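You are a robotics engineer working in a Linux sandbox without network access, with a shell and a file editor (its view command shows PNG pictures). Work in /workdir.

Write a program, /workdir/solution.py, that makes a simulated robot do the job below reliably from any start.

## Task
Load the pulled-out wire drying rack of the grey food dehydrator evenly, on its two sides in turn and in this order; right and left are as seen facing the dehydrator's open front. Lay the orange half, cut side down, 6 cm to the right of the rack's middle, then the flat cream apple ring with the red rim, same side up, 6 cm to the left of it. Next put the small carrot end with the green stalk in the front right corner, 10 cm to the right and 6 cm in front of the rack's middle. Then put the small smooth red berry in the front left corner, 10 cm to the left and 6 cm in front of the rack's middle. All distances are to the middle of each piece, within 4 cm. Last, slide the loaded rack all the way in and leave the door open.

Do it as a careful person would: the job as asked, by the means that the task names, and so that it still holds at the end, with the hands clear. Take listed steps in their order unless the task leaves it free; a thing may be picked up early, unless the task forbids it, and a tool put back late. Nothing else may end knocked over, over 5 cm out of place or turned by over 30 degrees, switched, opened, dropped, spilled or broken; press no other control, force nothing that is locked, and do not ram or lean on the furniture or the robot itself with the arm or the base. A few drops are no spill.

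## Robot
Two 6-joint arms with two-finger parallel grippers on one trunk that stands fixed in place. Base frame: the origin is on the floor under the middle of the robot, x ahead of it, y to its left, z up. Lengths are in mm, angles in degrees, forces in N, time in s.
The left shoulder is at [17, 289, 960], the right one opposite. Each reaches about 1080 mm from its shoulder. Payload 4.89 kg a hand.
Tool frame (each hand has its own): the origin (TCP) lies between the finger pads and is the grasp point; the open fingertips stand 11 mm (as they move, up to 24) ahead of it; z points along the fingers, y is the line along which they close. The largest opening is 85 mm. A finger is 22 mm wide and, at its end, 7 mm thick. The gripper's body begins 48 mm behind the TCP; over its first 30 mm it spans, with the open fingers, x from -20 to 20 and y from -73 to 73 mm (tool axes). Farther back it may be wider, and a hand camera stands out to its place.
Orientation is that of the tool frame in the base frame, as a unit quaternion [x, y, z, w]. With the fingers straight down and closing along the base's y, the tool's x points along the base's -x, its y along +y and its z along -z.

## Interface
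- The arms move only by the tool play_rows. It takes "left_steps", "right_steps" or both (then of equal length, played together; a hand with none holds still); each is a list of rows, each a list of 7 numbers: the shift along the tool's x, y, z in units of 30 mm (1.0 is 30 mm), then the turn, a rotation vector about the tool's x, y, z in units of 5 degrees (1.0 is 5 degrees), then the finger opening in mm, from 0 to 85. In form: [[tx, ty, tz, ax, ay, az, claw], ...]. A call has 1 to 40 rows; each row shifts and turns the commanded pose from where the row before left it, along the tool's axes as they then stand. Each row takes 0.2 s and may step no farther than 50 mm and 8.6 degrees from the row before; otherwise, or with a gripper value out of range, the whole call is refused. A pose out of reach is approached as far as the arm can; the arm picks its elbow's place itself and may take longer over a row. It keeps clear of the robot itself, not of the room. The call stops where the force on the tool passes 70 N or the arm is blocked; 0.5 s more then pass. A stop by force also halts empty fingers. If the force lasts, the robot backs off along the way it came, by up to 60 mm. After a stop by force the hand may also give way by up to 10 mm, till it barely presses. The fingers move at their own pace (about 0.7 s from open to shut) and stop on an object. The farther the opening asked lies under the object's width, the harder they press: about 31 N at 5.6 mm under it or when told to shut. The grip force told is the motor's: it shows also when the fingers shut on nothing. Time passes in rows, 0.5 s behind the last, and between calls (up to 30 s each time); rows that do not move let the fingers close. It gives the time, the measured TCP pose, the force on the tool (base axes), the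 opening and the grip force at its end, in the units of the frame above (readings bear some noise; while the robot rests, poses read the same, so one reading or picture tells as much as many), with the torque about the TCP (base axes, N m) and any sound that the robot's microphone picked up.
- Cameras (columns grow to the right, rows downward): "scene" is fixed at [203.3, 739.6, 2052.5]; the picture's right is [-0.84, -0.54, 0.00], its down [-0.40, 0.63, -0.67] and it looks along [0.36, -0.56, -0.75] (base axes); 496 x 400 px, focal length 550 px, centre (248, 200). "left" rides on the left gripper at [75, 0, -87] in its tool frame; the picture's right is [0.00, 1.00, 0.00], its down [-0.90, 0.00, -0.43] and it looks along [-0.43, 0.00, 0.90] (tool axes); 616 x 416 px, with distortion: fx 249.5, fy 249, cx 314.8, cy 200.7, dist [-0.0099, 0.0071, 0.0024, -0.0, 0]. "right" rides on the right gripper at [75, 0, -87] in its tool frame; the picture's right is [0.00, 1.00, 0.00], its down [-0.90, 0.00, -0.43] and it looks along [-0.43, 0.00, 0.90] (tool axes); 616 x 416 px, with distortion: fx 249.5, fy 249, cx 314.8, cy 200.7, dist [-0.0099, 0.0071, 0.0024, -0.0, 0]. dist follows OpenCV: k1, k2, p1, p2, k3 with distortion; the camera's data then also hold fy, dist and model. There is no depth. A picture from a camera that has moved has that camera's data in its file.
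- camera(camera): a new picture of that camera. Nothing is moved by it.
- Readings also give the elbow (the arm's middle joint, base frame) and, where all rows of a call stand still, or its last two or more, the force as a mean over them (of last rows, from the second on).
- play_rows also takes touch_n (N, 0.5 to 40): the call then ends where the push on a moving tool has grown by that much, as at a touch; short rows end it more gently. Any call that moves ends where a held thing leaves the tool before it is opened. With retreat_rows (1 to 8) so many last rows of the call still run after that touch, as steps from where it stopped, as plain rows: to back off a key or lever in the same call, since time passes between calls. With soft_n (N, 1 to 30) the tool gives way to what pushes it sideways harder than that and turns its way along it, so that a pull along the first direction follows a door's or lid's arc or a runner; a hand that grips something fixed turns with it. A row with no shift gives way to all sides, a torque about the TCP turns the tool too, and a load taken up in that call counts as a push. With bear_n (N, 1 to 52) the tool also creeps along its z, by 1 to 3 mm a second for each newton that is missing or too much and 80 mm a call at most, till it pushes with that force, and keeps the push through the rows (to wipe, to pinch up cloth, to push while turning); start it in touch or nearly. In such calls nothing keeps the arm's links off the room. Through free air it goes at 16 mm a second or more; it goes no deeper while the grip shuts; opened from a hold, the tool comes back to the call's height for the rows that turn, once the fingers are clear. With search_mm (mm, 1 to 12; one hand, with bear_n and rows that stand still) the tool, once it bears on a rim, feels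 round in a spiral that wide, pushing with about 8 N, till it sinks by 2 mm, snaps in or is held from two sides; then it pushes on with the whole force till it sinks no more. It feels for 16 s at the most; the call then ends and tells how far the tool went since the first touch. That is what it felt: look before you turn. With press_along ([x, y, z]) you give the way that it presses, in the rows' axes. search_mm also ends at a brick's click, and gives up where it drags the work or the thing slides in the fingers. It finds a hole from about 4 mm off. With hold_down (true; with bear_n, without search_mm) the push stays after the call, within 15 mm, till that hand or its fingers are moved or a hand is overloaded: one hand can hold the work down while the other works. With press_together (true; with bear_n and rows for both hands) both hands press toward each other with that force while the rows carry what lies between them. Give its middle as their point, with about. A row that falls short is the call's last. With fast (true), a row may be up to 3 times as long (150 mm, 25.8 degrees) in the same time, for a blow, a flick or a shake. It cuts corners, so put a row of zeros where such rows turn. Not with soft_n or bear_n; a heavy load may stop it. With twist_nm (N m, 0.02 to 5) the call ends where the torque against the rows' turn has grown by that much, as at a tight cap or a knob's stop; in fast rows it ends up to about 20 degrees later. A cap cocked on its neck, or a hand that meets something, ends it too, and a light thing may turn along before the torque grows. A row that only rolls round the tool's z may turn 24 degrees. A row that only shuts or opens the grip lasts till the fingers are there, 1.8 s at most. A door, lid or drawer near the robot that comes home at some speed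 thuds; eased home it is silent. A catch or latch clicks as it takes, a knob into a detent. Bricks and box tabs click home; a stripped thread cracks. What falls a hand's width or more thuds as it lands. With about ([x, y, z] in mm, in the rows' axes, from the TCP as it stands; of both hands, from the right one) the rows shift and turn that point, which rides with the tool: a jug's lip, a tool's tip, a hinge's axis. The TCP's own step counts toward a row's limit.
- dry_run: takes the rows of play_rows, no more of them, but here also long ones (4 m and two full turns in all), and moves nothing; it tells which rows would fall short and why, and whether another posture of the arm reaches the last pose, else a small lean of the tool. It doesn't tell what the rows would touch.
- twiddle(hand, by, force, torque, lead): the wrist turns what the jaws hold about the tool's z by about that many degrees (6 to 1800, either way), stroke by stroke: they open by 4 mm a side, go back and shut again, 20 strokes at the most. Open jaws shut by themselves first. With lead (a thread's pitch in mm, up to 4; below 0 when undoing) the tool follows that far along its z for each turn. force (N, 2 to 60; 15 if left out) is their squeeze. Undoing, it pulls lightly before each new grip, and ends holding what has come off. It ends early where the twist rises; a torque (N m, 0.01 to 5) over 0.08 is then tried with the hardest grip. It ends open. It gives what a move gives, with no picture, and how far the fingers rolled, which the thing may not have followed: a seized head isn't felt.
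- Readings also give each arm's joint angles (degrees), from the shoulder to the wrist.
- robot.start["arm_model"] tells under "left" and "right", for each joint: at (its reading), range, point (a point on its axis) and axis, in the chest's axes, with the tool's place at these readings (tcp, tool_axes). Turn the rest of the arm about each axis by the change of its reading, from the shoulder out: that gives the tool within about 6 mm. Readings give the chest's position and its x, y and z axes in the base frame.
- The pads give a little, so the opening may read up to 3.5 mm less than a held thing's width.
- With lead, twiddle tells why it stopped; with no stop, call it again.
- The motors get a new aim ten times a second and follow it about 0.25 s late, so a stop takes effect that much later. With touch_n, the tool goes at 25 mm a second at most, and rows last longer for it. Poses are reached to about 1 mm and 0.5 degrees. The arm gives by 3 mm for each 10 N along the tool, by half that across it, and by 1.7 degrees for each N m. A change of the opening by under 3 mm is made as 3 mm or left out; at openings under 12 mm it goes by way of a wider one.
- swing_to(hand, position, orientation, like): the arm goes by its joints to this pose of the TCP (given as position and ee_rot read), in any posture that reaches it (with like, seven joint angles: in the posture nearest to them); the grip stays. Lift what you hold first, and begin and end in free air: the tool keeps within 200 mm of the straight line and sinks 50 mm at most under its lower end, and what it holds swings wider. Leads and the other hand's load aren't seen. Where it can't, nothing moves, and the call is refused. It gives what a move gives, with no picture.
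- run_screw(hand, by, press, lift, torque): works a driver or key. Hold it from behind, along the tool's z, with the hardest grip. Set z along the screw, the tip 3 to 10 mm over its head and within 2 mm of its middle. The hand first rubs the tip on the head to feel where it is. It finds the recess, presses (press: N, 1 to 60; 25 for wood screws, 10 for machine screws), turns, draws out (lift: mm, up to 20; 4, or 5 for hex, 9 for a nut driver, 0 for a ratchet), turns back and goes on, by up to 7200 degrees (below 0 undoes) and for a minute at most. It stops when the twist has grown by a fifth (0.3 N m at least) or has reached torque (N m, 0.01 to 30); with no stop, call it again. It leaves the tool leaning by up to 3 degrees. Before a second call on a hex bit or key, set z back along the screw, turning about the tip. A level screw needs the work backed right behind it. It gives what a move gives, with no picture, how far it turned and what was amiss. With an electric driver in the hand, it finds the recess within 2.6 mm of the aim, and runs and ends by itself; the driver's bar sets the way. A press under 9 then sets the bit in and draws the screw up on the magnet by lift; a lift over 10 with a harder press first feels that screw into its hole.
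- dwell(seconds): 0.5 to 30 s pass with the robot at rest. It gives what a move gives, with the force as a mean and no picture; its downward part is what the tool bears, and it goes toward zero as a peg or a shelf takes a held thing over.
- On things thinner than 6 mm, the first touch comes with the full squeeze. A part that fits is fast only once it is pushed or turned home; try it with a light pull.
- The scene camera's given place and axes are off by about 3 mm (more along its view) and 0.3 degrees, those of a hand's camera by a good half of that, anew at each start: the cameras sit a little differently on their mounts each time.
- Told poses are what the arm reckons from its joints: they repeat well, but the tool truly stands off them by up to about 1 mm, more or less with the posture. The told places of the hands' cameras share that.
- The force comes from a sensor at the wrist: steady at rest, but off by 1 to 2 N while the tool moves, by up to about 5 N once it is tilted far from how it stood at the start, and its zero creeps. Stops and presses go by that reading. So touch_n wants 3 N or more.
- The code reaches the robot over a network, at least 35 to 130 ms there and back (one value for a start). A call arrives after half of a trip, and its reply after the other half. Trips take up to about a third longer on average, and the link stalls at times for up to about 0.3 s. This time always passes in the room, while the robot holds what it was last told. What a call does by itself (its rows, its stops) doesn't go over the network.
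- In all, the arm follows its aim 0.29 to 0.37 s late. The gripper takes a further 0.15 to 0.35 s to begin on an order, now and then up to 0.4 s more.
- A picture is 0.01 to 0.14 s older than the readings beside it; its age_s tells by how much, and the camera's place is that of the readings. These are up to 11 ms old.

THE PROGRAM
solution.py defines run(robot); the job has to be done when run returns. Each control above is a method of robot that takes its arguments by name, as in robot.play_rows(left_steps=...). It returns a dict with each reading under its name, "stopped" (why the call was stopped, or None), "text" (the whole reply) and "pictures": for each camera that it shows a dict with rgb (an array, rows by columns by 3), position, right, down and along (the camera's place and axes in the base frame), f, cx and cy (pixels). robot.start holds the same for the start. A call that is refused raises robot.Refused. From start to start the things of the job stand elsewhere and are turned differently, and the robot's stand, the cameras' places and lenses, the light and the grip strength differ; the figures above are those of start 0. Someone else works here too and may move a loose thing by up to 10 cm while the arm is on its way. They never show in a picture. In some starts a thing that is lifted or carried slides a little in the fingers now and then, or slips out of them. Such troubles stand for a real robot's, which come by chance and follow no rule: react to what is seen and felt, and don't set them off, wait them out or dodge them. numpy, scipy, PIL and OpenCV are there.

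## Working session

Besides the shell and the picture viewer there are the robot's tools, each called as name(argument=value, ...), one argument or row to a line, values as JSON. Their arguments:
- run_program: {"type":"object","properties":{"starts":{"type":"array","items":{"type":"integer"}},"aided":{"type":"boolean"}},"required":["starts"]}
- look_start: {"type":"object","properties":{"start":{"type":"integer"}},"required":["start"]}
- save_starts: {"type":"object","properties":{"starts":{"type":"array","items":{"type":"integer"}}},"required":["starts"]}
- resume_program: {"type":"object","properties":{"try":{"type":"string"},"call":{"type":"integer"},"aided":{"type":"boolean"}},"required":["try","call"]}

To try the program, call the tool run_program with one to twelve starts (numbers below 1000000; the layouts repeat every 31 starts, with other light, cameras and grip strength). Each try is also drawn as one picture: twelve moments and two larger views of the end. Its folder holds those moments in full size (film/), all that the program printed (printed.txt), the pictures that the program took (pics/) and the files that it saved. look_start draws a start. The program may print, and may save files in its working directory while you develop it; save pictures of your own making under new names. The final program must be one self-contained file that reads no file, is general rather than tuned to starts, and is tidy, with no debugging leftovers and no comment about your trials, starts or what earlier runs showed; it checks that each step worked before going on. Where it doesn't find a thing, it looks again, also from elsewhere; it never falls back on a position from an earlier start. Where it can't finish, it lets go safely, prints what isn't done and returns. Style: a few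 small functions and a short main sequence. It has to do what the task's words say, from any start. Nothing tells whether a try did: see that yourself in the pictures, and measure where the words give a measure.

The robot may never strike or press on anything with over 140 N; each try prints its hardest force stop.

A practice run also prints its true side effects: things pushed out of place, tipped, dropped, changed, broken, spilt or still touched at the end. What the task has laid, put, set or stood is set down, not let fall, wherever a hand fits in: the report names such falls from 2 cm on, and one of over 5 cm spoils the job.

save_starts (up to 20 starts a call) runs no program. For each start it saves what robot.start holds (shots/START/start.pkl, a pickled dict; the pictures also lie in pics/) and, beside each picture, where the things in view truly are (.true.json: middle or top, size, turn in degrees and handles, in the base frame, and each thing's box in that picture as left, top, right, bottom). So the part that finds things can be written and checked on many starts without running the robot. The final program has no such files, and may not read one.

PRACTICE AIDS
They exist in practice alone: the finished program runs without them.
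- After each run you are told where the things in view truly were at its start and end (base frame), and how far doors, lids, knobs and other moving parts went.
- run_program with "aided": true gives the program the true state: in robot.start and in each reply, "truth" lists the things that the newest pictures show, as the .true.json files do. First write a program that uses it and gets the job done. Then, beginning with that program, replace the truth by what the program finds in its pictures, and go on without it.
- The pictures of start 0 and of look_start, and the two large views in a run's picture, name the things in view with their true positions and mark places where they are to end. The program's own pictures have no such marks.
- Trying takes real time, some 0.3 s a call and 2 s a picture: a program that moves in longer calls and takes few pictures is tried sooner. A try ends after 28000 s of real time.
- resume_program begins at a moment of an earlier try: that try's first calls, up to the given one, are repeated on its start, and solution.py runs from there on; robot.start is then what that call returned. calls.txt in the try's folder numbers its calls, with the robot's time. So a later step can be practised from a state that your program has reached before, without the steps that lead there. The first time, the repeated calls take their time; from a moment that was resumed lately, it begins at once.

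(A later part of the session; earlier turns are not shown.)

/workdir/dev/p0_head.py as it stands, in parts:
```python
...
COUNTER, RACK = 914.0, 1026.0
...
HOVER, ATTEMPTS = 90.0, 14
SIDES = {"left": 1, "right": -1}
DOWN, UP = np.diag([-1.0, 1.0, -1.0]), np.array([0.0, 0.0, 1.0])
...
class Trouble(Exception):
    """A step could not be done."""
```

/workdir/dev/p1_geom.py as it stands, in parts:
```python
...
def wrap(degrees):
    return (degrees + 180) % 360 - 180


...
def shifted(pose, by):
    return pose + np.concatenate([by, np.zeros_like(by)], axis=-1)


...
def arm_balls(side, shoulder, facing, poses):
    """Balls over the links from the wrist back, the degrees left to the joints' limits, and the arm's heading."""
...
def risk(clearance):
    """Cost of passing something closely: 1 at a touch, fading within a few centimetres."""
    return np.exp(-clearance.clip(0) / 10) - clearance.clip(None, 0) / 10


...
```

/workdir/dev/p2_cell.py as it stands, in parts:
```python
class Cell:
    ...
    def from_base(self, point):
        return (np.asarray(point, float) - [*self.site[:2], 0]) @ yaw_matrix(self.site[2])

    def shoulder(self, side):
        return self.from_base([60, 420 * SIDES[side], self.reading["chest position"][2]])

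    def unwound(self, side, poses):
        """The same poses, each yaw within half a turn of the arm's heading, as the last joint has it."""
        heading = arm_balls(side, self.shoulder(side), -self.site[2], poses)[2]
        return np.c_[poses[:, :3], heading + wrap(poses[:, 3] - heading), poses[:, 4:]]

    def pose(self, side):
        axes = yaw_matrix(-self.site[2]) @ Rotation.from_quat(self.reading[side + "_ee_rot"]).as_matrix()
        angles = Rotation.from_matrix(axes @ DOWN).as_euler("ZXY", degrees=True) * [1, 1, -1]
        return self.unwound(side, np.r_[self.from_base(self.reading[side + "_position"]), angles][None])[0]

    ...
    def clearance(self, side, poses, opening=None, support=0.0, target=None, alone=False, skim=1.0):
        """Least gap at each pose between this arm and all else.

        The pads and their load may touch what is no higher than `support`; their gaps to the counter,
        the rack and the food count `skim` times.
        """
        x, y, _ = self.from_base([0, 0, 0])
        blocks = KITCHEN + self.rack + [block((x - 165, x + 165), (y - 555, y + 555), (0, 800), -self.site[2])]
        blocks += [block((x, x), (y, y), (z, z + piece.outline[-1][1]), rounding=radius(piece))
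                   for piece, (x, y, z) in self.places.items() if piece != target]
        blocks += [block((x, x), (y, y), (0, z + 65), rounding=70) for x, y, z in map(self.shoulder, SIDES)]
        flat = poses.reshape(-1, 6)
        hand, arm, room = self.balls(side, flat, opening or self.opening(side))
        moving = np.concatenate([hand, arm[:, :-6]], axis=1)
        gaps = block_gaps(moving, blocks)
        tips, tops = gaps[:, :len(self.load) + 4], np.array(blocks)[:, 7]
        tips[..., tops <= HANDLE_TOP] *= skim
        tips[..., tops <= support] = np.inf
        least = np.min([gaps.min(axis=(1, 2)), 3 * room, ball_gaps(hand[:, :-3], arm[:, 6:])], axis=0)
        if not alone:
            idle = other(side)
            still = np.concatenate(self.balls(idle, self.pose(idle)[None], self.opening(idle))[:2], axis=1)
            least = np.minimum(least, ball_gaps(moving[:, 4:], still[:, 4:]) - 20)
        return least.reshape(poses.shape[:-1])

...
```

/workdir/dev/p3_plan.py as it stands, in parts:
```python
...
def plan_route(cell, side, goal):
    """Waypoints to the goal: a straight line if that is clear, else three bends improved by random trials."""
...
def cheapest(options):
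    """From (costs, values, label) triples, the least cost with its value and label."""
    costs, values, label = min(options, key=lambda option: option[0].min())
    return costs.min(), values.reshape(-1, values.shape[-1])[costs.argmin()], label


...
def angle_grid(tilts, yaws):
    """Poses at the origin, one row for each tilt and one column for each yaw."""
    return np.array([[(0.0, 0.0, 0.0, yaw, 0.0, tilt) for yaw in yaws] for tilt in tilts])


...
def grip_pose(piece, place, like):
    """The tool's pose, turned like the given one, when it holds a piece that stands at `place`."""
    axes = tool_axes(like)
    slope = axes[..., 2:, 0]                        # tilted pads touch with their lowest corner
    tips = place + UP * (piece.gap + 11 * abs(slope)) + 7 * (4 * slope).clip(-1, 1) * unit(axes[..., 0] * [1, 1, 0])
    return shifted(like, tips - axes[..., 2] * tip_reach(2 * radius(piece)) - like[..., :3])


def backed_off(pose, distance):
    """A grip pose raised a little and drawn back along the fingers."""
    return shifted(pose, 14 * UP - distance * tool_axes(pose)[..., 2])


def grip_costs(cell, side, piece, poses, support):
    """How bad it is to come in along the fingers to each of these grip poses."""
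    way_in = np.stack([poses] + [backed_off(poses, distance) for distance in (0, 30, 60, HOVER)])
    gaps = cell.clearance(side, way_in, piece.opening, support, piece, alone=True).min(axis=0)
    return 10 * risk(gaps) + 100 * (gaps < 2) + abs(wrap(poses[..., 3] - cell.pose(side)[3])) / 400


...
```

```bash
cd /workdir/dev; cat p3_plan.py p5_steps.py x_log.py x_aided.py routes.py common.py
```

```text
# ---------------------------------------------------------------- planning

def fall_hazard(cell, poses):
    """How bad it is if food slips out at these poses: worse from high up, near the counter's edge or over other food."""
    x, y, z = np.moveaxis(poses[..., :3], -1, 0)
    over_rack = (abs(x + 25) < 55) & (abs(y) < 105)
    fall = (z - 40 - np.where(over_rack, RACK, COUNTER)).clip(0, 250) / 100
    edge = np.maximum(-70 - x, -320 - y).clip(0) / 15
    food = sum(5 * risk((np.hypot(x - u, y - v) - radius(piece) - 36).clip(0) / 3) for piece, (u, v, _) in cell.places.items())
    return (0.1 + fall) * (1 + edge + food)


def route_costs(cell, side, corners):
    """The length of each route, weighted by how close it comes to things and by the hazard to carried food."""
    legs = np.diff(corners, axis=1)
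    poses = corners[:, :-1, None] + legs[:, :, None] * (np.arange(8)[:, None] + 0.5) / 8
    toll = 1 + 40 * risk(cell.clearance(side, poses, skim=2.5) / 1.5) + (6 * fall_hazard(cell, poses) if cell.load else 0)
    return dot(np.linalg.norm(legs * [1, 1, 1, 4, 4, 4], axis=-1), toll.mean(axis=-1))


def plan_route(cell, side, goal):
    """Waypoints to the goal: a straight line if that is clear, else three bends improved by random trials."""
    start = cell.pose(side)
    straight = cell.clearance(side, between([start, goal], 8))
    ends = min(straight[0], straight[-1])
    if straight[-1] < 0:
        raise Trouble(f"there is no room for the {side} arm")
    if not cell.load and straight.min() > max(min(30, ends - 2), 0):
        return [goal]
    routes = np.array([np.linspace(start, goal, 5)] * 2 + [start + np.outer(shares, goal - start) for shares in
                      ((0, 0, 0.5, 1, 1), (0, 0.3, 0.3, 0.8, 1))] * 3)
    routes[1:, 2:4, 2] = max(start[2], goal[2]) + np.array([120, 0, 0, 130, 130, 250, 250])[:, None]
    costs = route_costs(cell, side, routes)
    for effort in range(60):
        trials = routes[cell.random.integers(len(routes), size=60)]
        noise = cell.random.normal(size=(60, 3, 6)) * (cell.random.random((60, 3, 6)) < 0.4)
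        trials[:, 1:4] += noise * [60, 60, 60, 20, 0, 8] * (1 - effort % 20 / 24)
        routes, costs = np.r_[routes, trials], np.r_[costs, route_costs(cell, side, trials)]
        routes, costs = routes[np.argsort(costs)[:8]], np.sort(costs)[:8]
        if effort % 20 == 19 and cell.clearance(side, between(routes[0], 8)).min() > min(12, ends - 4):
            return routes[0, 1:]
    raise Trouble(f"no clear way for the {side} arm")


def travel(cell, side, goal):
    """Go to a pose round whatever is in the way."""
    goal = cell.unwound(side, goal[None])[0]
    stopped = cell.play(side, plan_route(cell, side, goal), 30 if cell.load else 35)
    if stopped or np.linalg.norm((cell.pose(side) - goal)[:3]) > 10:
        raise Trouble(f"the {side} arm did not get there: {stopped}")


def cheapest(options):
    """From (costs, values, label) triples, the least cost with its value and label."""
    costs, values, label = min(options, key=lambda option: option[0].min())
    return costs.min(), values.reshape(-1, values.shape[-1])[costs.argmin()], label


def use_arm(cell, side):
    """Swing the other arm out of this one's way, unless it already is."""
    if cell.busy == side:
        return
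    idle = other(side)
    shoulder = cell.shoulder(idle)
    swing, reach, height = np.array(list(product(range(40, 91, 10), (330, 400), (1280, 1360)))).T
    heading = np.degrees(np.arctan2(-shoulder[1], -shoulder[0])) + SIDES[idle] * swing
    places = shoulder[:2] + reach[:, None] * yaw_matrix(heading)[:, :2, 0]
    poses = np.c_[places, height, heading, np.zeros((len(swing), 2))]
    travel(cell, idle, poses[np.argmin(10 * risk(cell.clearance(idle, poses) / 2) + abs(swing - 65) / 100)])
    cell.busy = side


def angle_grid(tilts, yaws):
    """Poses at the origin, one row for each tilt and one column for each yaw."""
    return np.array([[(0.0, 0.0, 0.0, yaw, 0.0, tilt) for yaw in yaws] for tilt in tilts])


def aim_camera(cell, spot, distance, yaw):
    """Bring a hand's camera to look at a spot from about this distance and direction; gives that hand."""
    poses = angle_grid(range(-10, 41, 10), range(yaw - 60, yaw + 61, 15))
    axes = tool_axes(poses)
    poses = shifted(poses, spot - axes @ (CAMERA + distance * SIGHT))
    sight = spot - (axes @ SIGHT)[..., None, :] * np.linspace(40, distance, 30)[:, None]
    hidden = block_gaps(np.concatenate([sight, np.full_like(sight[..., :1], 15)], axis=-1), KITCHEN).min(axis=(-1, -2)) < 0
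    dislike = 3 * hidden + abs(poses[..., 3] - yaw) / 60 + abs(poses[..., 5] - 10) / 30
    _, pose, side = cheapest(
        (10 * risk(cell.clearance(side, poses, alone=True) / 2) + dislike + abs(cell.shoulder(side)[1] - spot[1]) / 1000, poses, side)
        for side in SIDES)
    use_arm(cell, side)
    travel(cell, side, pose)
    return side


def grip_pose(piece, place, like):
    """The tool's pose, turned like the given one, when it holds a piece that stands at `place`."""
    axes = tool_axes(like)
    slope = axes[..., 2:, 0]                        # tilted pads touch with their lowest corner
    tips = place + UP * (piece.gap + 11 * abs(slope)) + 7 * (4 * slope).clip(-1, 1) * unit(axes[..., 0] * [1, 1, 0])
    return shifted(like, tips - axes[..., 2] * tip_reach(2 * radius(piece)) - like[..., :3])


def backed_off(pose, distance):
    """A grip pose raised a little and drawn back along the fingers."""
    return shifted(pose, 14 * UP - distance * tool_axes(pose)[..., 2])


def grip_costs(cell, side, piece, poses, support):
    """How bad it is to come in along the fingers to each of these grip poses."""
    way_in = np.stack([poses] + [backed_off(poses, distance) for distance in (0, 30, 60, HOVER)])
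    gaps = cell.clearance(side, way_in, piece.opening, support, piece, alone=True).min(axis=0)
    return 10 * risk(gaps) + 100 * (gaps < 2) + abs(wrap(poses[..., 3] - cell.pose(side)[3])) / 400


def put_options(cell, side, piece, like, spot):
    """Poses for setting a piece down at a spot, or a little farther from the dehydrator, with their costs."""
    for shift, toll in ((0, 0.0), (np.clip(spot[0] + 60, 0, 12), 0.6)):
        poses = grip_pose(piece, spot - [shift, 0, 0], like)
        yield grip_costs(cell, side, piece, poses, spot[2]) + toll, poses, side


def plan_grip(cell, piece):
    """The hand and its pose for taking a piece, at a tilt that also serves for setting it down on the rack."""
    place, options = cell.places[piece], []
    poses = grip_pose(piece, place, angle_grid(range(-65, 66, 5), range(-180, 180, 5)))
    for side in SIDES:
        put = np.min([costs for costs, _, _ in put_options(cell, side, piece, poses[:, ::2], np.r_[piece.goal, RACK])], axis=(0, 2))
        costs = grip_costs(cell, side, piece, poses, place[2]) + put[:, None] + piece.stiff * (poses[..., 5] / 30) ** 2
        options.append((costs + 0.3 * (side != cell.busy), poses, side))
    cost, pose, side = cheapest(options)
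    if cost > 100:
        raise Trouble(f"no hand can get at the {piece.name}")
    return side, pose


# ---------------------------------------------------------------- the steps

def look(cell, side):
    """Take a picture with a hand's camera and note where the pieces in it lie; gives those pieces."""
    seen = find_pieces(cell, side, cell.picture(side))
    cell.places.update(seen)
    cell.traces.update(seen)
    return seen


def search(cell, piece):
    """Look for a piece near its last trace, then all along the counter, then from other directions."""
    trace = cell.traces.get(piece, 4 * np.r_[piece.goal, 0])
    for yaw, spot in product((0, 40, -40), sorted(SPOTS, key=lambda spot: np.linalg.norm((spot - trace)[:2]))):
        try:
            if piece in look(cell, aim_camera(cell, spot, 480, yaw)):
                return
        except Trouble:
            continue
    raise Trouble(f"the {piece.name} was not found")


def move(cell, waypoints, step, **options):
    """A short straight move of the working hand that must not be stopped."""
    stopped = cell.play(cell.busy, waypoints, step, **options)
    if stopped:
        raise Trouble(stopped)


def reach_for(cell, piece):
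    """Bring open fingers round a piece, looking at it again on each stage of the way in; gives their pose."""
    side, pose = plan_grip(cell, piece)
    use_arm(cell, side)
    cell.set_grip(side, piece.opening)
    pose, planned = cell.unwound(side, pose[None])[0], cell.places[piece]
    travel(cell, side, backed_off(pose, HOVER))
    for distance in (35, 0):
        del cell.places[piece]
        place = look(cell, side).get(piece)
        if place is None or np.linalg.norm(place - planned) > 15:
            raise Trouble(f"the {piece.name} is not where it was")
        pose = grip_pose(piece, place, pose)
        if grip_costs(cell, side, piece, pose[None], place[2]) > 100:
            raise Trouble(f"there is no room round the {piece.name}")
        move(cell, [backed_off(pose, 35), backed_off(pose, distance)], 10, touch_n=5)
    rise = piece.gap + (tip_reach(2 * radius(piece)) - tip_reach(piece.opening)) * np.cos(np.radians(pose[5]))
    move(cell, [pose], 3, touch_n=4)
    if cell.play(side, [shifted(pose, -(rise + 7) * UP)], 1, touch_n=4):
        pose[2] = cell.pose(side)[2] + rise
    move(cell, [pose], 5)
    return pose


def take(cell, piece):
    """Grip a piece no harder than it stands, and raise it."""
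    pose, side = reach_for(cell, piece), cell.busy
    foot = cell.places.pop(piece)
    for opening in piece.closings:
        if cell.grip[side] - opening < 3:           # the fingers make small steps only from a wider opening
            cell.set_grip(side, opening + 3.5)
        cell.set_grip(side, opening)
        if cell.grip_force(side) >= piece.squeeze:
            break
    else:
        raise Trouble(f"the fingers missed the {piece.name}")
    rim = foot + 12 * UP + (radius(piece) - 12) * yaw_matrix(range(0, 360, 60))[:, :, 0]
    cell.load = [(*middle, 12) for middle in (rim - pose[:3]) @ tool_axes(pose)]
    move(cell, [shifted(pose, 25 * UP)], 12)


def put(cell, piece, spot):
    """Carry the held piece to a spot, lower it till it rests there, let go and look at it."""
    side = cell.busy
    _, pose, _ = cheapest(put_options(cell, side, piece, angle_grid([cell.pose(side)[5]], range(-180, 180, 10)), spot))
    pose = cell.unwound(side, pose[None])[0]
    travel(cell, side, shifted(pose, 28 * UP))
    stopped = cell.play(side, [shifted(pose, 10 * UP)], 5, touch_n=4) or cell.play(side, [shifted(pose, -10 * UP)], 1.5, touch_n=3)
    if not stopped or not cell.holds() or cell.pose(side)[2] > pose[2] + 18:
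        raise Trouble(f"the {piece.name} did not come to rest in the fingers")
    cell.set_grip(side, piece.opening)
    cell.load, cell.traces[piece] = [], spot
    move(cell, [backed_off(pose, 0), backed_off(pose, HOVER)], 12)
    look(cell, side)


def withdraw(cell, piece):
    """After a mishap, open the hand if it is empty, and draw it back from anything near."""
    side = cell.busy
    if not cell.holds():
        if cell.load:
            cell.load, cell.traces[piece] = [], cell.pose(side)[:3]
        cell.set_grip(side, piece.opening)
    poses = np.array([backed_off(cell.pose(side), distance) for distance in range(0, 91, 15)])
    cell.play(side, poses[:np.argmax(cell.clearance(side, poses).clip(None, 30)) + 1], 12, touch_n=10)


def in_place(cell, piece):
    return piece in cell.places and np.linalg.norm(cell.places[piece] - [*piece.goal, RACK]) < 25


def load(cell, piece, laid=False):
    """Lay a piece in its place on the rack, starting over whenever a step goes wrong or the piece falls."""
    for _ in range(ATTEMPTS):
        if not cell.load and piece not in cell.places:
            search(cell, piece)
        if laid and in_place(cell, piece):
            return
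        try:
            if not cell.load:
                take(cell, piece)
            put(cell, piece, np.r_[piece.goal, RACK])
            laid = True
        except Trouble as trouble:
            print(f"Trying the {piece.name} again: {trouble}")
            withdraw(cell, piece)
            laid = False
    raise Trouble(f"the {piece.name} is not in its place")


def check_rack(cell):
    """Look at the loaded rack afresh, and put right what has left its place."""
    cell.places.clear()
    look(cell, aim_camera(cell, np.array([-30.0, 0.0, RACK]), 330, 0))
    for piece in PIECES:
        load(cell, piece, laid=True)


def slide_in(cell):
    """Push the rack home by its handle with shut fingers, and draw the hand back."""
    poses = angle_grid((55, 60, 65), (-10, 0, 10))
    poses = shifted(poses, [HANDLE_FACE, 0, HANDLE_TOP - 6] - tool_axes(poses) @ [-6, 0, tip_reach(0)])
    ahead, cell.rack, places, cell.places = np.array([1.0, 0.0, 0.0]), [], cell.places, {}
    stroke = np.stack([shifted(poses, distance * ahead) for distance in np.linspace(-50, RACK_TRAVEL, 6)])
    dislike = abs(poses[..., 3]) / 20 + abs(poses[..., 5] - 60) / 10
    _, pose, side = cheapest((10 * risk(cell.clearance(side, stroke, 1, alone=True).min(axis=0)) + dislike + 0.5 * (side != cell.busy), poses, side)
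                             for side in SIDES)
    cell.rack, cell.places = RACK_BLOCKS, places
    use_arm(cell, side)
    cell.set_grip(side, 0)
    travel(cell, side, shifted(pose, -50 * ahead))
    move(cell, [shifted(pose, -20 * ahead)], 10, touch_n=5)
    cell.play(side, [shifted(pose, (RACK_TRAVEL - 25) * ahead)], 3, touch_n=40)
    stopped = cell.play(side, [shifted(pose, (RACK_TRAVEL + 20) * ahead)], 1, touch_n=12)
    travelled = cell.pose(side)[0] - pose[0]
    move(cell, [shifted(pose, 40 * ahead), shifted(pose, -50 * ahead + 50 * UP)], 20)
    look(cell, side)
    print('travelled', travelled)
    if not stopped or travelled < RACK_TRAVEL - 12:
        raise Trouble("the rack is not all the way in")


def run(robot):
    cell = Cell(robot)
    try:
        find_dehydrator(cell)
        for piece in PIECES:
            load(cell, piece)
        check_rack(cell)
        slide_in(cell)
    except (Trouble, robot.Refused) as trouble:
        print(f"Not done: {trouble}")


# ================= development only
import pickle,time
np.set_printoptions(suppress=True,precision=1,linewidth=200)
NAMES=dict(zip(PIECES,['orange half','apple ring','carrot end','frozen strawberry']))
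_n=[0]; _true={}
def _picture(self,camera):
    r=self.robot.camera(camera=camera); _n[0]+=1; p=r['pictures'][camera]
    import inspect; tag='/'.join(f.function for f in inspect.stack()[1:5])
    pickle.dump(dict(pic=p,truth=r.get('truth'),site=self.site.copy(),true_site=_true.get('site'),reading={k:v for k,v in self.reading.items() if k not in('pictures','truth')},cam=camera,tag=tag,load=self.load,places={k.name:v for k,v in self.places.items()}),open(f'p{_n[0]:03d}.pkl','wb'))
    p['truth']=r.get('truth'); print(f'       picture {_n[0]} {camera} {tag}')
    return p
Cell.picture=_picture
def _logged(f):
    def g(self,side,*a,**k):
        out=f(self,side,*a,**k); r=self.reading
        import inspect; who=[x.function for x in inspect.stack()[1:3]]
        print(f"{r['t']:6.1f} cpu{time.process_time():4.0f} {f.__name__[:4]} {who[1][:8]}/{who[0][:6]}",side[0],self.pose(side),'F',r[side+'_wrist_force'],'grip',self.grip[side],r[side+'_opening'],r[side+'_gripper_force'],(r['stopped'] or '').replace('the force on the tool changed by as much as was asked; the commanded pose now lies on the row\'s line, as far along as the tool got','TOUCH'),*[l for l in r['text'].split('\n') if 'sound' in l or 'heard' in l])
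        return out
    return g
Cell.play=_logged(Cell.play); Cell.set_grip=_logged(Cell.set_grip); Cell.grip_force=_logged(Cell.grip_force)
SPOTS=np.array([(50,-270,COUNTER),(-30,0,RACK),(30,430,COUNTER),(-40,190,COUNTER),(250,-270,COUNTER),(0,800,COUNTER)])
def find_pieces(cell,side,pic):
    out={}
    for t in pic['truth']:
        for p,n in NAMES.items():
            if t['name']==n:
                c=cell.from_base(t['centre'])
                print('          true',p.name,c,'tilt',t['tilt'])
                if abs(c[2]-12-COUNTER)<20: out[p]=np.r_[c[:2],COUNTER]
                elif abs(c[2]-12-RACK)<20: out[p]=np.r_[c[:2],RACK]
        if t['name']=='dehydrator door' and t['now']!=115: print('DOOR',t['now'])
    return out
def find_dehydrator(cell):
    r=[t for t in cell.robot.start['truth'] if t['name']=='dehydrator middle rack'][0]
    cell.site=np.array([*r['top'][:2],r['yaw']+90]); _true['site']=cell.site.copy()
    cell.picture(aim_camera(cell,np.array([0,0,RACK]),480,0))
_run=run
def run(robot):
    import io,contextlib
    buf=io.StringIO()
    try:
        with contextlib.redirect_stdout(buf): _run(robot)
    finally:
        open('log.txt','w').write(buf.getvalue())
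        print('\n'.join(l[:150] for l in buf.getvalue().split('\n') if l[:1].isalpha()))
import numpy as np,pickle,time,sys,cv2
np.set_printoptions(suppress=True,precision=0,linewidth=200)
src=''.join(open(f'/workdir/dev/{n}.py').read() for n in ['p0_head','p1_geom','p2_cell','p3_plan'])
exec(src)
NAMES=dict(zip(PIECES,['orange half','apple ring','carrot end','frozen strawberry']))
from common import load as ld
ims=[]
for i in map(int,sys.argv[1:]):
    d,T=ld(i)
    class R: start=d
    c=Cell(R); r=T['dehydrator middle rack']; c.site=np.array([*r['top'][:2],r['yaw']+90])
    P={s:c.pose(s) for s in SIDES}; c.pose=lambda s:P[s]
    G={s:85 for s in SIDES}; c.opening=lambda s:G[s]
    def play(side,w,step,**k): P[side]=np.array(w[-1])
    c.play=play
    for p,n in NAMES.items(): c.places[p]=np.r_[c.from_base(T[n]['centre'])[:2],COUNTER] if n in T else np.array([200,-260,COUNTER])
    im=np.full((260,560,3),255,np.uint8); f=lambda x,y:(int((680-y)/2),int((300-x)/2))
    cv2.rectangle(im,f(-146,-389),f(400,900),(0,0,0)); cv2.rectangle(im,f(52,-160),f(360,160),(0,0,0),2); cv2.rectangle(im,f(-90,-138),f(52,138),(0,0,0)); cv2.line(im,f(50,158),f(-238,285),(0,0,0),3); cv2.putText(im,str(i),(5,20),0,.6,(0,0,0))
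    for p in PIECES: cv2.circle(im,f(*c.places[p][:2]),int(radius(p)/2),(0,128,255),1)
    for p in PIECES:
        side,pose=plan_grip(c,p); use_arm(c,side); pose=c.unwound(side,pose[None])[0]; G[side]=p.opening
        t0=time.time(); s0=P[side]; rt=plan_route(c,side,backed_off(pose,90)); t1=time.time()-t0; m0=c.clearance(side,between([s0,*rt],5)).min()
        foot=c.places.pop(p); rim = foot + 12 * UP + (radius(p) - 12) * yaw_matrix(range(0, 360, 60))[:, :, 0]
        c.load = [(*m, 12) for m in (rim - pose[:3]) @ tool_axes(pose)]; G[side]=2*radius(p)-2
        P[side]=shifted(pose,22*UP)
        _,pp,_=cheapest(put_options(c,side,p,angle_grid([pose[5]],range(-180,180,10)),np.r_[p.goal,RACK])); pp=c.unwound(side,pp[None])[0]
        t0=time.time(); rt=plan_route(c,side,shifted(pp,22*UP)); w=between([P[side],*rt],35); fine=between([P[side],*rt],5)
        print(i,p.name[:5],f'in {t1:.1f}s clr {m0:.0f} | carry {time.time()-t0:.1f}s rows {len(w)} high {(fall_hazard(c,w)>.6).sum()} hazard {fall_hazard(c,w).sum():.0f} clr {c.clearance(side,fine).min():.0f} top {w[:,2].max():.0f} dyaw {np.ptp(w[:,3]):.0f} dtilt {abs(w[:,5]-pose[5]).max():.0f}')
        for q in w: 
            h=np.clip((q[2]-950)/280,0,1); cv2.circle(im,f(*q[:2]),3,(int(255*(1-h)),0,int(255*h)),-1)
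        c.load=[]; c.places[p]=np.r_[p.goal,RACK]; P[side]=backed_off(pp,90); G[side]=p.opening
    ims.append(im)
while len(ims)%2: ims.append(ims[0]*0)
cv2.imwrite('/workdir/tmp/a.png',np.vstack([np.hstack(ims[k:k+2]) for k in range(0,len(ims),2)]))
import json,pickle,numpy as np,cv2
def load(i):
    d=pickle.load(open(f'/workdir/shots/{i}/start.pkl','rb'))
    T={}
    for c in ['scene','left','right']:
        for t in json.load(open(f'/workdir/shots/{i}/pics/000_{c}.true.json'))['things']: T[t['name']]=t
    return d,T
def frame(T):
    r=T['dehydrator middle rack']; a=np.radians(r['yaw']+90)
    R=np.array([[np.cos(a),-np.sin(a),0],[np.sin(a),np.cos(a),0],[0,0,1]])
    return R,np.array([r['top'][0],r['top'][1],0.])
def local(p,T):
    R,o=frame(T); q=dict(p)
    q['position']=R.T@(np.array(p['position'])-o)
    for k in('right','down','along'): q[k]=R.T@np.array(p[k])
    return q
def K(p): return np.array([[p['f'],0,p['cx']],[0,p.get('fy',p['f']),p['cy']],[0,0,1.]])
def proj(p,X):
    X=np.asarray(X,float); sh=X.shape[:-1]
    c=(X.reshape(-1,3)-p['position'])@np.array([p['right'],p['down'],p['along']]).T
    z=np.where(c[:,2]>1,c[:,2],np.nan)
    x,y=c[:,0]/z,c[:,1]/z
    k1,k2,p1,p2,k3=p.get('dist',np.zeros(5)); r=x*x+y*y; g=1+k1*r+k2*r*r+k3*r**3
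    xd=x*g+2*p1*x*y+p2*(r+2*x*x); yd=y*g+p1*(r+2*y*y)+2*p2*x*y
    return np.stack([xd*p['f']+p['cx'],yd*p.get('fy',p['f'])+p['cy']],-1).reshape(*sh,2)
def ray(p,uv):
    n=cv2.undistortPoints(np.array([[uv]],float),K(p),np.array(p.get('dist',np.zeros(5)),float))[0,0]
    d=n[0]*p['right']+n[1]*p['down']+p['along']; return d/np.linalg.norm(d)
def tri(obs):
    A=np.zeros((3,3));b=np.zeros(3)
    for p,uv in obs:
        d=ray(p,uv);M=np.eye(3)-np.outer(d,d);A+=M;b+=M@p['position']
    X=np.linalg.solve(A,b)
    return X,[round(float(np.linalg.norm(proj(p,X)-uv)),1) for p,uv in obs]
def topdown(p,z=914,u=(-300,480),v=(-560,900),s=2.):
    U,V=np.meshgrid(np.arange(u[1],u[0],-s),np.arange(v[1],v[0],-s),indexing='ij')
    m=np.nan_to_num(proj(p,np.stack([U,V,U*0+z],-1)),nan=-1).astype(np.float32)
    return cv2.remap(p['rgb'],m[...,0],m[...,1],cv2.INTER_LINEAR)
```

```bash
cd /workdir/dev; cp -r /workdir/dev /workdir/tmp/dev_bak1; python - <<'E'
import re
s=open('p2_cell.py').read()
s=s.replace('''        heading = arm_balls(side, self.shoulder(side), -self.site[2], poses)[2]
        return np.c_[poses[:, :3], heading + wrap(poses[:, 3] - heading), poses[:, 4:]]
''','''        flat = poses.reshape(-1, 6)
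        heading = arm_balls(side, self.shoulder(side), -self.site[2], flat)[2]
        return np.c_[flat[:, :3], heading + wrap(flat[:, 3] - heading), flat[:, 4:]].reshape(poses.shape)
''')
s=s.replace("return self.unwound(side, np.r_[self.from_base(self.reading[side + \"_position\"]), angles][None])[0]","return self.unwound(side, np.r_[self.from_base(self.reading[side + \"_position\"]), angles])")
open('p2_cell.py','w').write(s)
s=open('p3_plan.py').read()
s=s.replace("goal = cell.unwound(side, goal[None])[0]","goal = cell.unwound(side, goal)")
i=s.index('def grip_costs')
s=s[:i]+'''def grip_costs(cell, side, piece, poses, support):
    """How bad it is to come in along the fingers to each of these grip poses."""
    way_in = np.stack([poses] + [backed_off(poses, distance) for distance in (0, 30, 60, HOVER)])
    gaps = cell.clearance(side, way_in, piece.opening, support, piece, alone=True).min(axis=0)
    return 10 * risk(gaps) + 100 * (gaps < 2)


def put_options(cell, side, piece, tilts, spot):
    """For each tilt, poses that set a piece down at a spot or a little farther out, and their costs."""
    like, shift = angle_grid(tilts, range(-180, 180, 10)), np.clip(spot[0] + 60, 0, 12)
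    poses = cell.unwound(side, np.hstack([grip_pose(piece, spot - [back, 0, 0], like) for back in (0, shift)]))
    return poses, grip_costs(cell, side, piece, poses, spot[2]) + np.repeat([0, 0.6], like.shape[1])


def plan_grip(cell, piece):
    """The hand and its pose for taking a piece, chosen so that it can also be set down on the rack."""
    place, tilts, options = cell.places[piece], range(-65, 66, 5), []
    for side in SIDES:
        poses = cell.unwound(side, grip_pose(piece, place, angle_grid(tilts, range(-180, 180, 5))))
        puts, put_costs = put_options(cell, side, piece, tilts, np.r_[piece.goal, RACK])
        carry = (put_costs[:, None] + abs(puts[:, None, :, 3] - poses[:, :, None, 3]) / 150).min(axis=2)
        dislike = piece.stiff * (poses[..., 5] / 30) ** 2 + abs(poses[..., 3] - cell.pose(side)[3]) / 600
        options.append((grip_costs(cell, side, piece, poses, place[2]) + carry + dislike + 0.3 * (side != cell.busy), poses, side))
    cost, pose, side = cheapest(options)
    if cost > 100:
        raise Trouble(f"no hand can get at the {piece.name}")
    return side, pose


def plan_put(cell, piece, spot):
    """The working hand's pose for setting its piece down, at the tilt at which it was taken."""
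    now = cell.pose(cell.busy)
    poses, costs = put_options(cell, cell.busy, piece, [now[5]], spot)
    return poses[0, np.argmin(costs + abs(poses[..., 3] - now[3]) / 150)]


'''
open('p3_plan.py','w').write(s)
s=open('p5_steps.py').read()
s=s.replace('''    pose, planned = cell.unwound(side, pose[None])[0], cell.places[piece]
''','''    planned = cell.places[piece]
''')
s=s.replace('''    side = cell.busy
    _, pose, _ = cheapest(put_options(cell, side, piece, angle_grid([cell.pose(side)[5]], range(-180, 180, 10)), spot))
    pose = cell.unwound(side, pose[None])[0]
''','''    side, pose = cell.busy, plan_put(cell, piece, spot)
''')
open('p5_steps.py','w').write(s)
s=open('routes.py').read()
s=s.replace("pose=c.unwound(side,pose[None])[0]; ","")
s=s.replace("_,pp,_=cheapest(put_options(c,side,p,angle_grid([pose[5]],range(-180,180,10)),np.r_[p.goal,RACK])); pp=c.unwound(side,pp[None])[0]","pp=plan_put(c,p,np.r_[p.goal,RACK])")
s=s.replace("t0=time.time(); rt=plan_route(c,side,shifted(pp,22*UP));","t0=time.time()\n        try: rt=plan_route(c,side,shifted(pp,28*UP))\n        except Trouble as e: print('FAIL',e); rt=[shifted(pp,28*UP)]\n        pass;")
s=s.replace("P[side]=shifted(pose,22*UP)","P[side]=shifted(pose,25*UP)")
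s=s.replace("print(i,p.name[:5],f'in","print(i,p.name[:5],side[0],pose[3:6:2],pp[3],f'in")
open('routes.py','w').write(s)
E
time python routes.py 18 29 21 7 1 9
```

```text
18 orang r [-160.  -55.] -130.0 in 1.0s clr 16 | carry 1.3s rows 16 high 8 hazard 17 clr 12 top 1075 dyaw 30 dtilt 6
18 apple l [-20.  20.] 19.999999999999982 in 0.0s clr 34 | carry 1.4s rows 23 high 19 hazard 45 clr 18 top 1231 dyaw 40 dtilt 5
18 carro r [40.  0.] 39.999999999999986 in 0.0s clr 49 | carry 1.4s rows 10 high 7 hazard 14 clr 14 top 1080 dyaw 4 dtilt 1
18 berry l [-10. -10.] -49.99999999999999 in 0.0s clr 78 | carry 2.5s rows 19 high 17 hazard 55 clr 12 top 1239 dyaw 40 dtilt 7
29 orang r [175. -55.] 190.0 in 0.0s clr 13 | carry 2.8s rows 17 high 10 hazard 13 clr 13 top 1073 dyaw 18 dtilt 12
29 apple l [-20.  15.] -19.999999999999986 in 0.0s clr 69 | carry 1.4s rows 23 high 20 hazard 40 clr 24 top 1254 dyaw 5 dtilt 2
29 carro r [-20.   5.] 40.00000000000001 in 1.1s clr 33 | carry 1.4s rows 18 high 7 hazard 17 clr 13 top 1080 dyaw 60 dtilt 6
29 berry l [-50. -10.] -50.0 in 0.0s clr 57 | carry 1.4s rows 25 high 18 hazard 52 clr 14 top 1253 dyaw 6 dtilt 4
21 orang r [30. 30.] -7.105427357601002e-15 in 0.0s clr 48 | carry 1.3s rows 15 high 10 hazard 14 clr 14 top 1074 dyaw 32 dtilt 2
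21 apple l [-20.  55.] 10.00000000000001 in 0.0s clr 24 | carry 1.3s rows 22 high 20 hazard 40 clr 7 top 1244 dyaw 36 dtilt 5
21 carro r [40.  0.] 40.00000000000001 in 0.0s clr 49 | carry 1.4s rows 10 high 8 hazard 15 clr 20 top 1080 dyaw 4 dtilt 1
FAIL no clear way for the left arm
21 berry l [15. 40.] 20.000000000000014 in 0.0s clr 54 | carry 4.0s rows 13 high 9 hazard 16 clr -55 top 1082 dyaw 5 dtilt 0
7 orang r [10. 40.] 10.00000000000001 in 1.1s clr 39 | carry 1.3s rows 26 high 22 hazard 51 clr 24 top 1326 dyaw 18 dtilt 17
7 apple l [30. 15.] 30.000000000000004 in 0.0s clr 74 | carry 1.4s rows 26 high 22 hazard 58 clr 25 top 1289 dyaw 4 dtilt 7
7 carro r [40.  0.] 39.99999999999999 in 0.0s clr 35 | carry 1.4s rows 12 high 7 hazard 16 clr 17 top 1080 dyaw 7 dtilt 5
7 berry l [-115.   25.] 100.00000000000001 in 0.0s clr 51 | carry 1.3s rows 36 high 23 hazard 77 clr 13 top 1277 dyaw 215 dtilt 12
1 orang r [25. 30.] -1.0658141036401503e-14 in 0.0s clr 37 | carry 1.4s rows 15 high 9 hazard 13 clr 19 top 1089 dyaw 25 dtilt 3
1 apple l [-40.  15.] -30.0 in 0.0s clr 36 | carry 1.5s rows 21 high 18 hazard 36 clr 25 top 1229 dyaw 10 dtilt 6
1 carro r [15.  5.] 40.00000000000001 in 0.0s clr 46 | carry 1.5s rows 13 high 9 hazard 18 clr 14 top 1080 dyaw 25 dtilt 3
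1 berry l [ 0. 20.] 1.0658141036401503e-14 in 0.0s clr 57 | carry 2.8s rows 23 high 16 hazard 54 clr 14 top 1226 dyaw 7 dtilt 7
9 orang r [80. 35.] 30.000000000000014 in 0.0s clr 50 | carry 1.3s rows 15 high 6 hazard 11 clr 14 top 1095 dyaw 50 dtilt 6
9 apple l [-15.  15.] -9.999999999999993 in 0.0s clr 59 | carry 1.3s rows 22 high 20 hazard 41 clr 24 top 1227 dyaw 5 dtilt 7
9 carro r [40.  5.] 39.99999999999999 in 0.0s clr 36 | carry 1.2s rows 11 high 7 hazard 15 clr 19 top 1080 dyaw 4 dtilt 6
9 berry l [-115.   15.] -9.999999999999996 in 0.0s clr 58 | carry 1.2s rows 27 high 17 hazard 56 clr 14 top 1239 dyaw 105 dtilt 15
real	1m18.315s
user	1m5.457s
sys	0m12.037s
```

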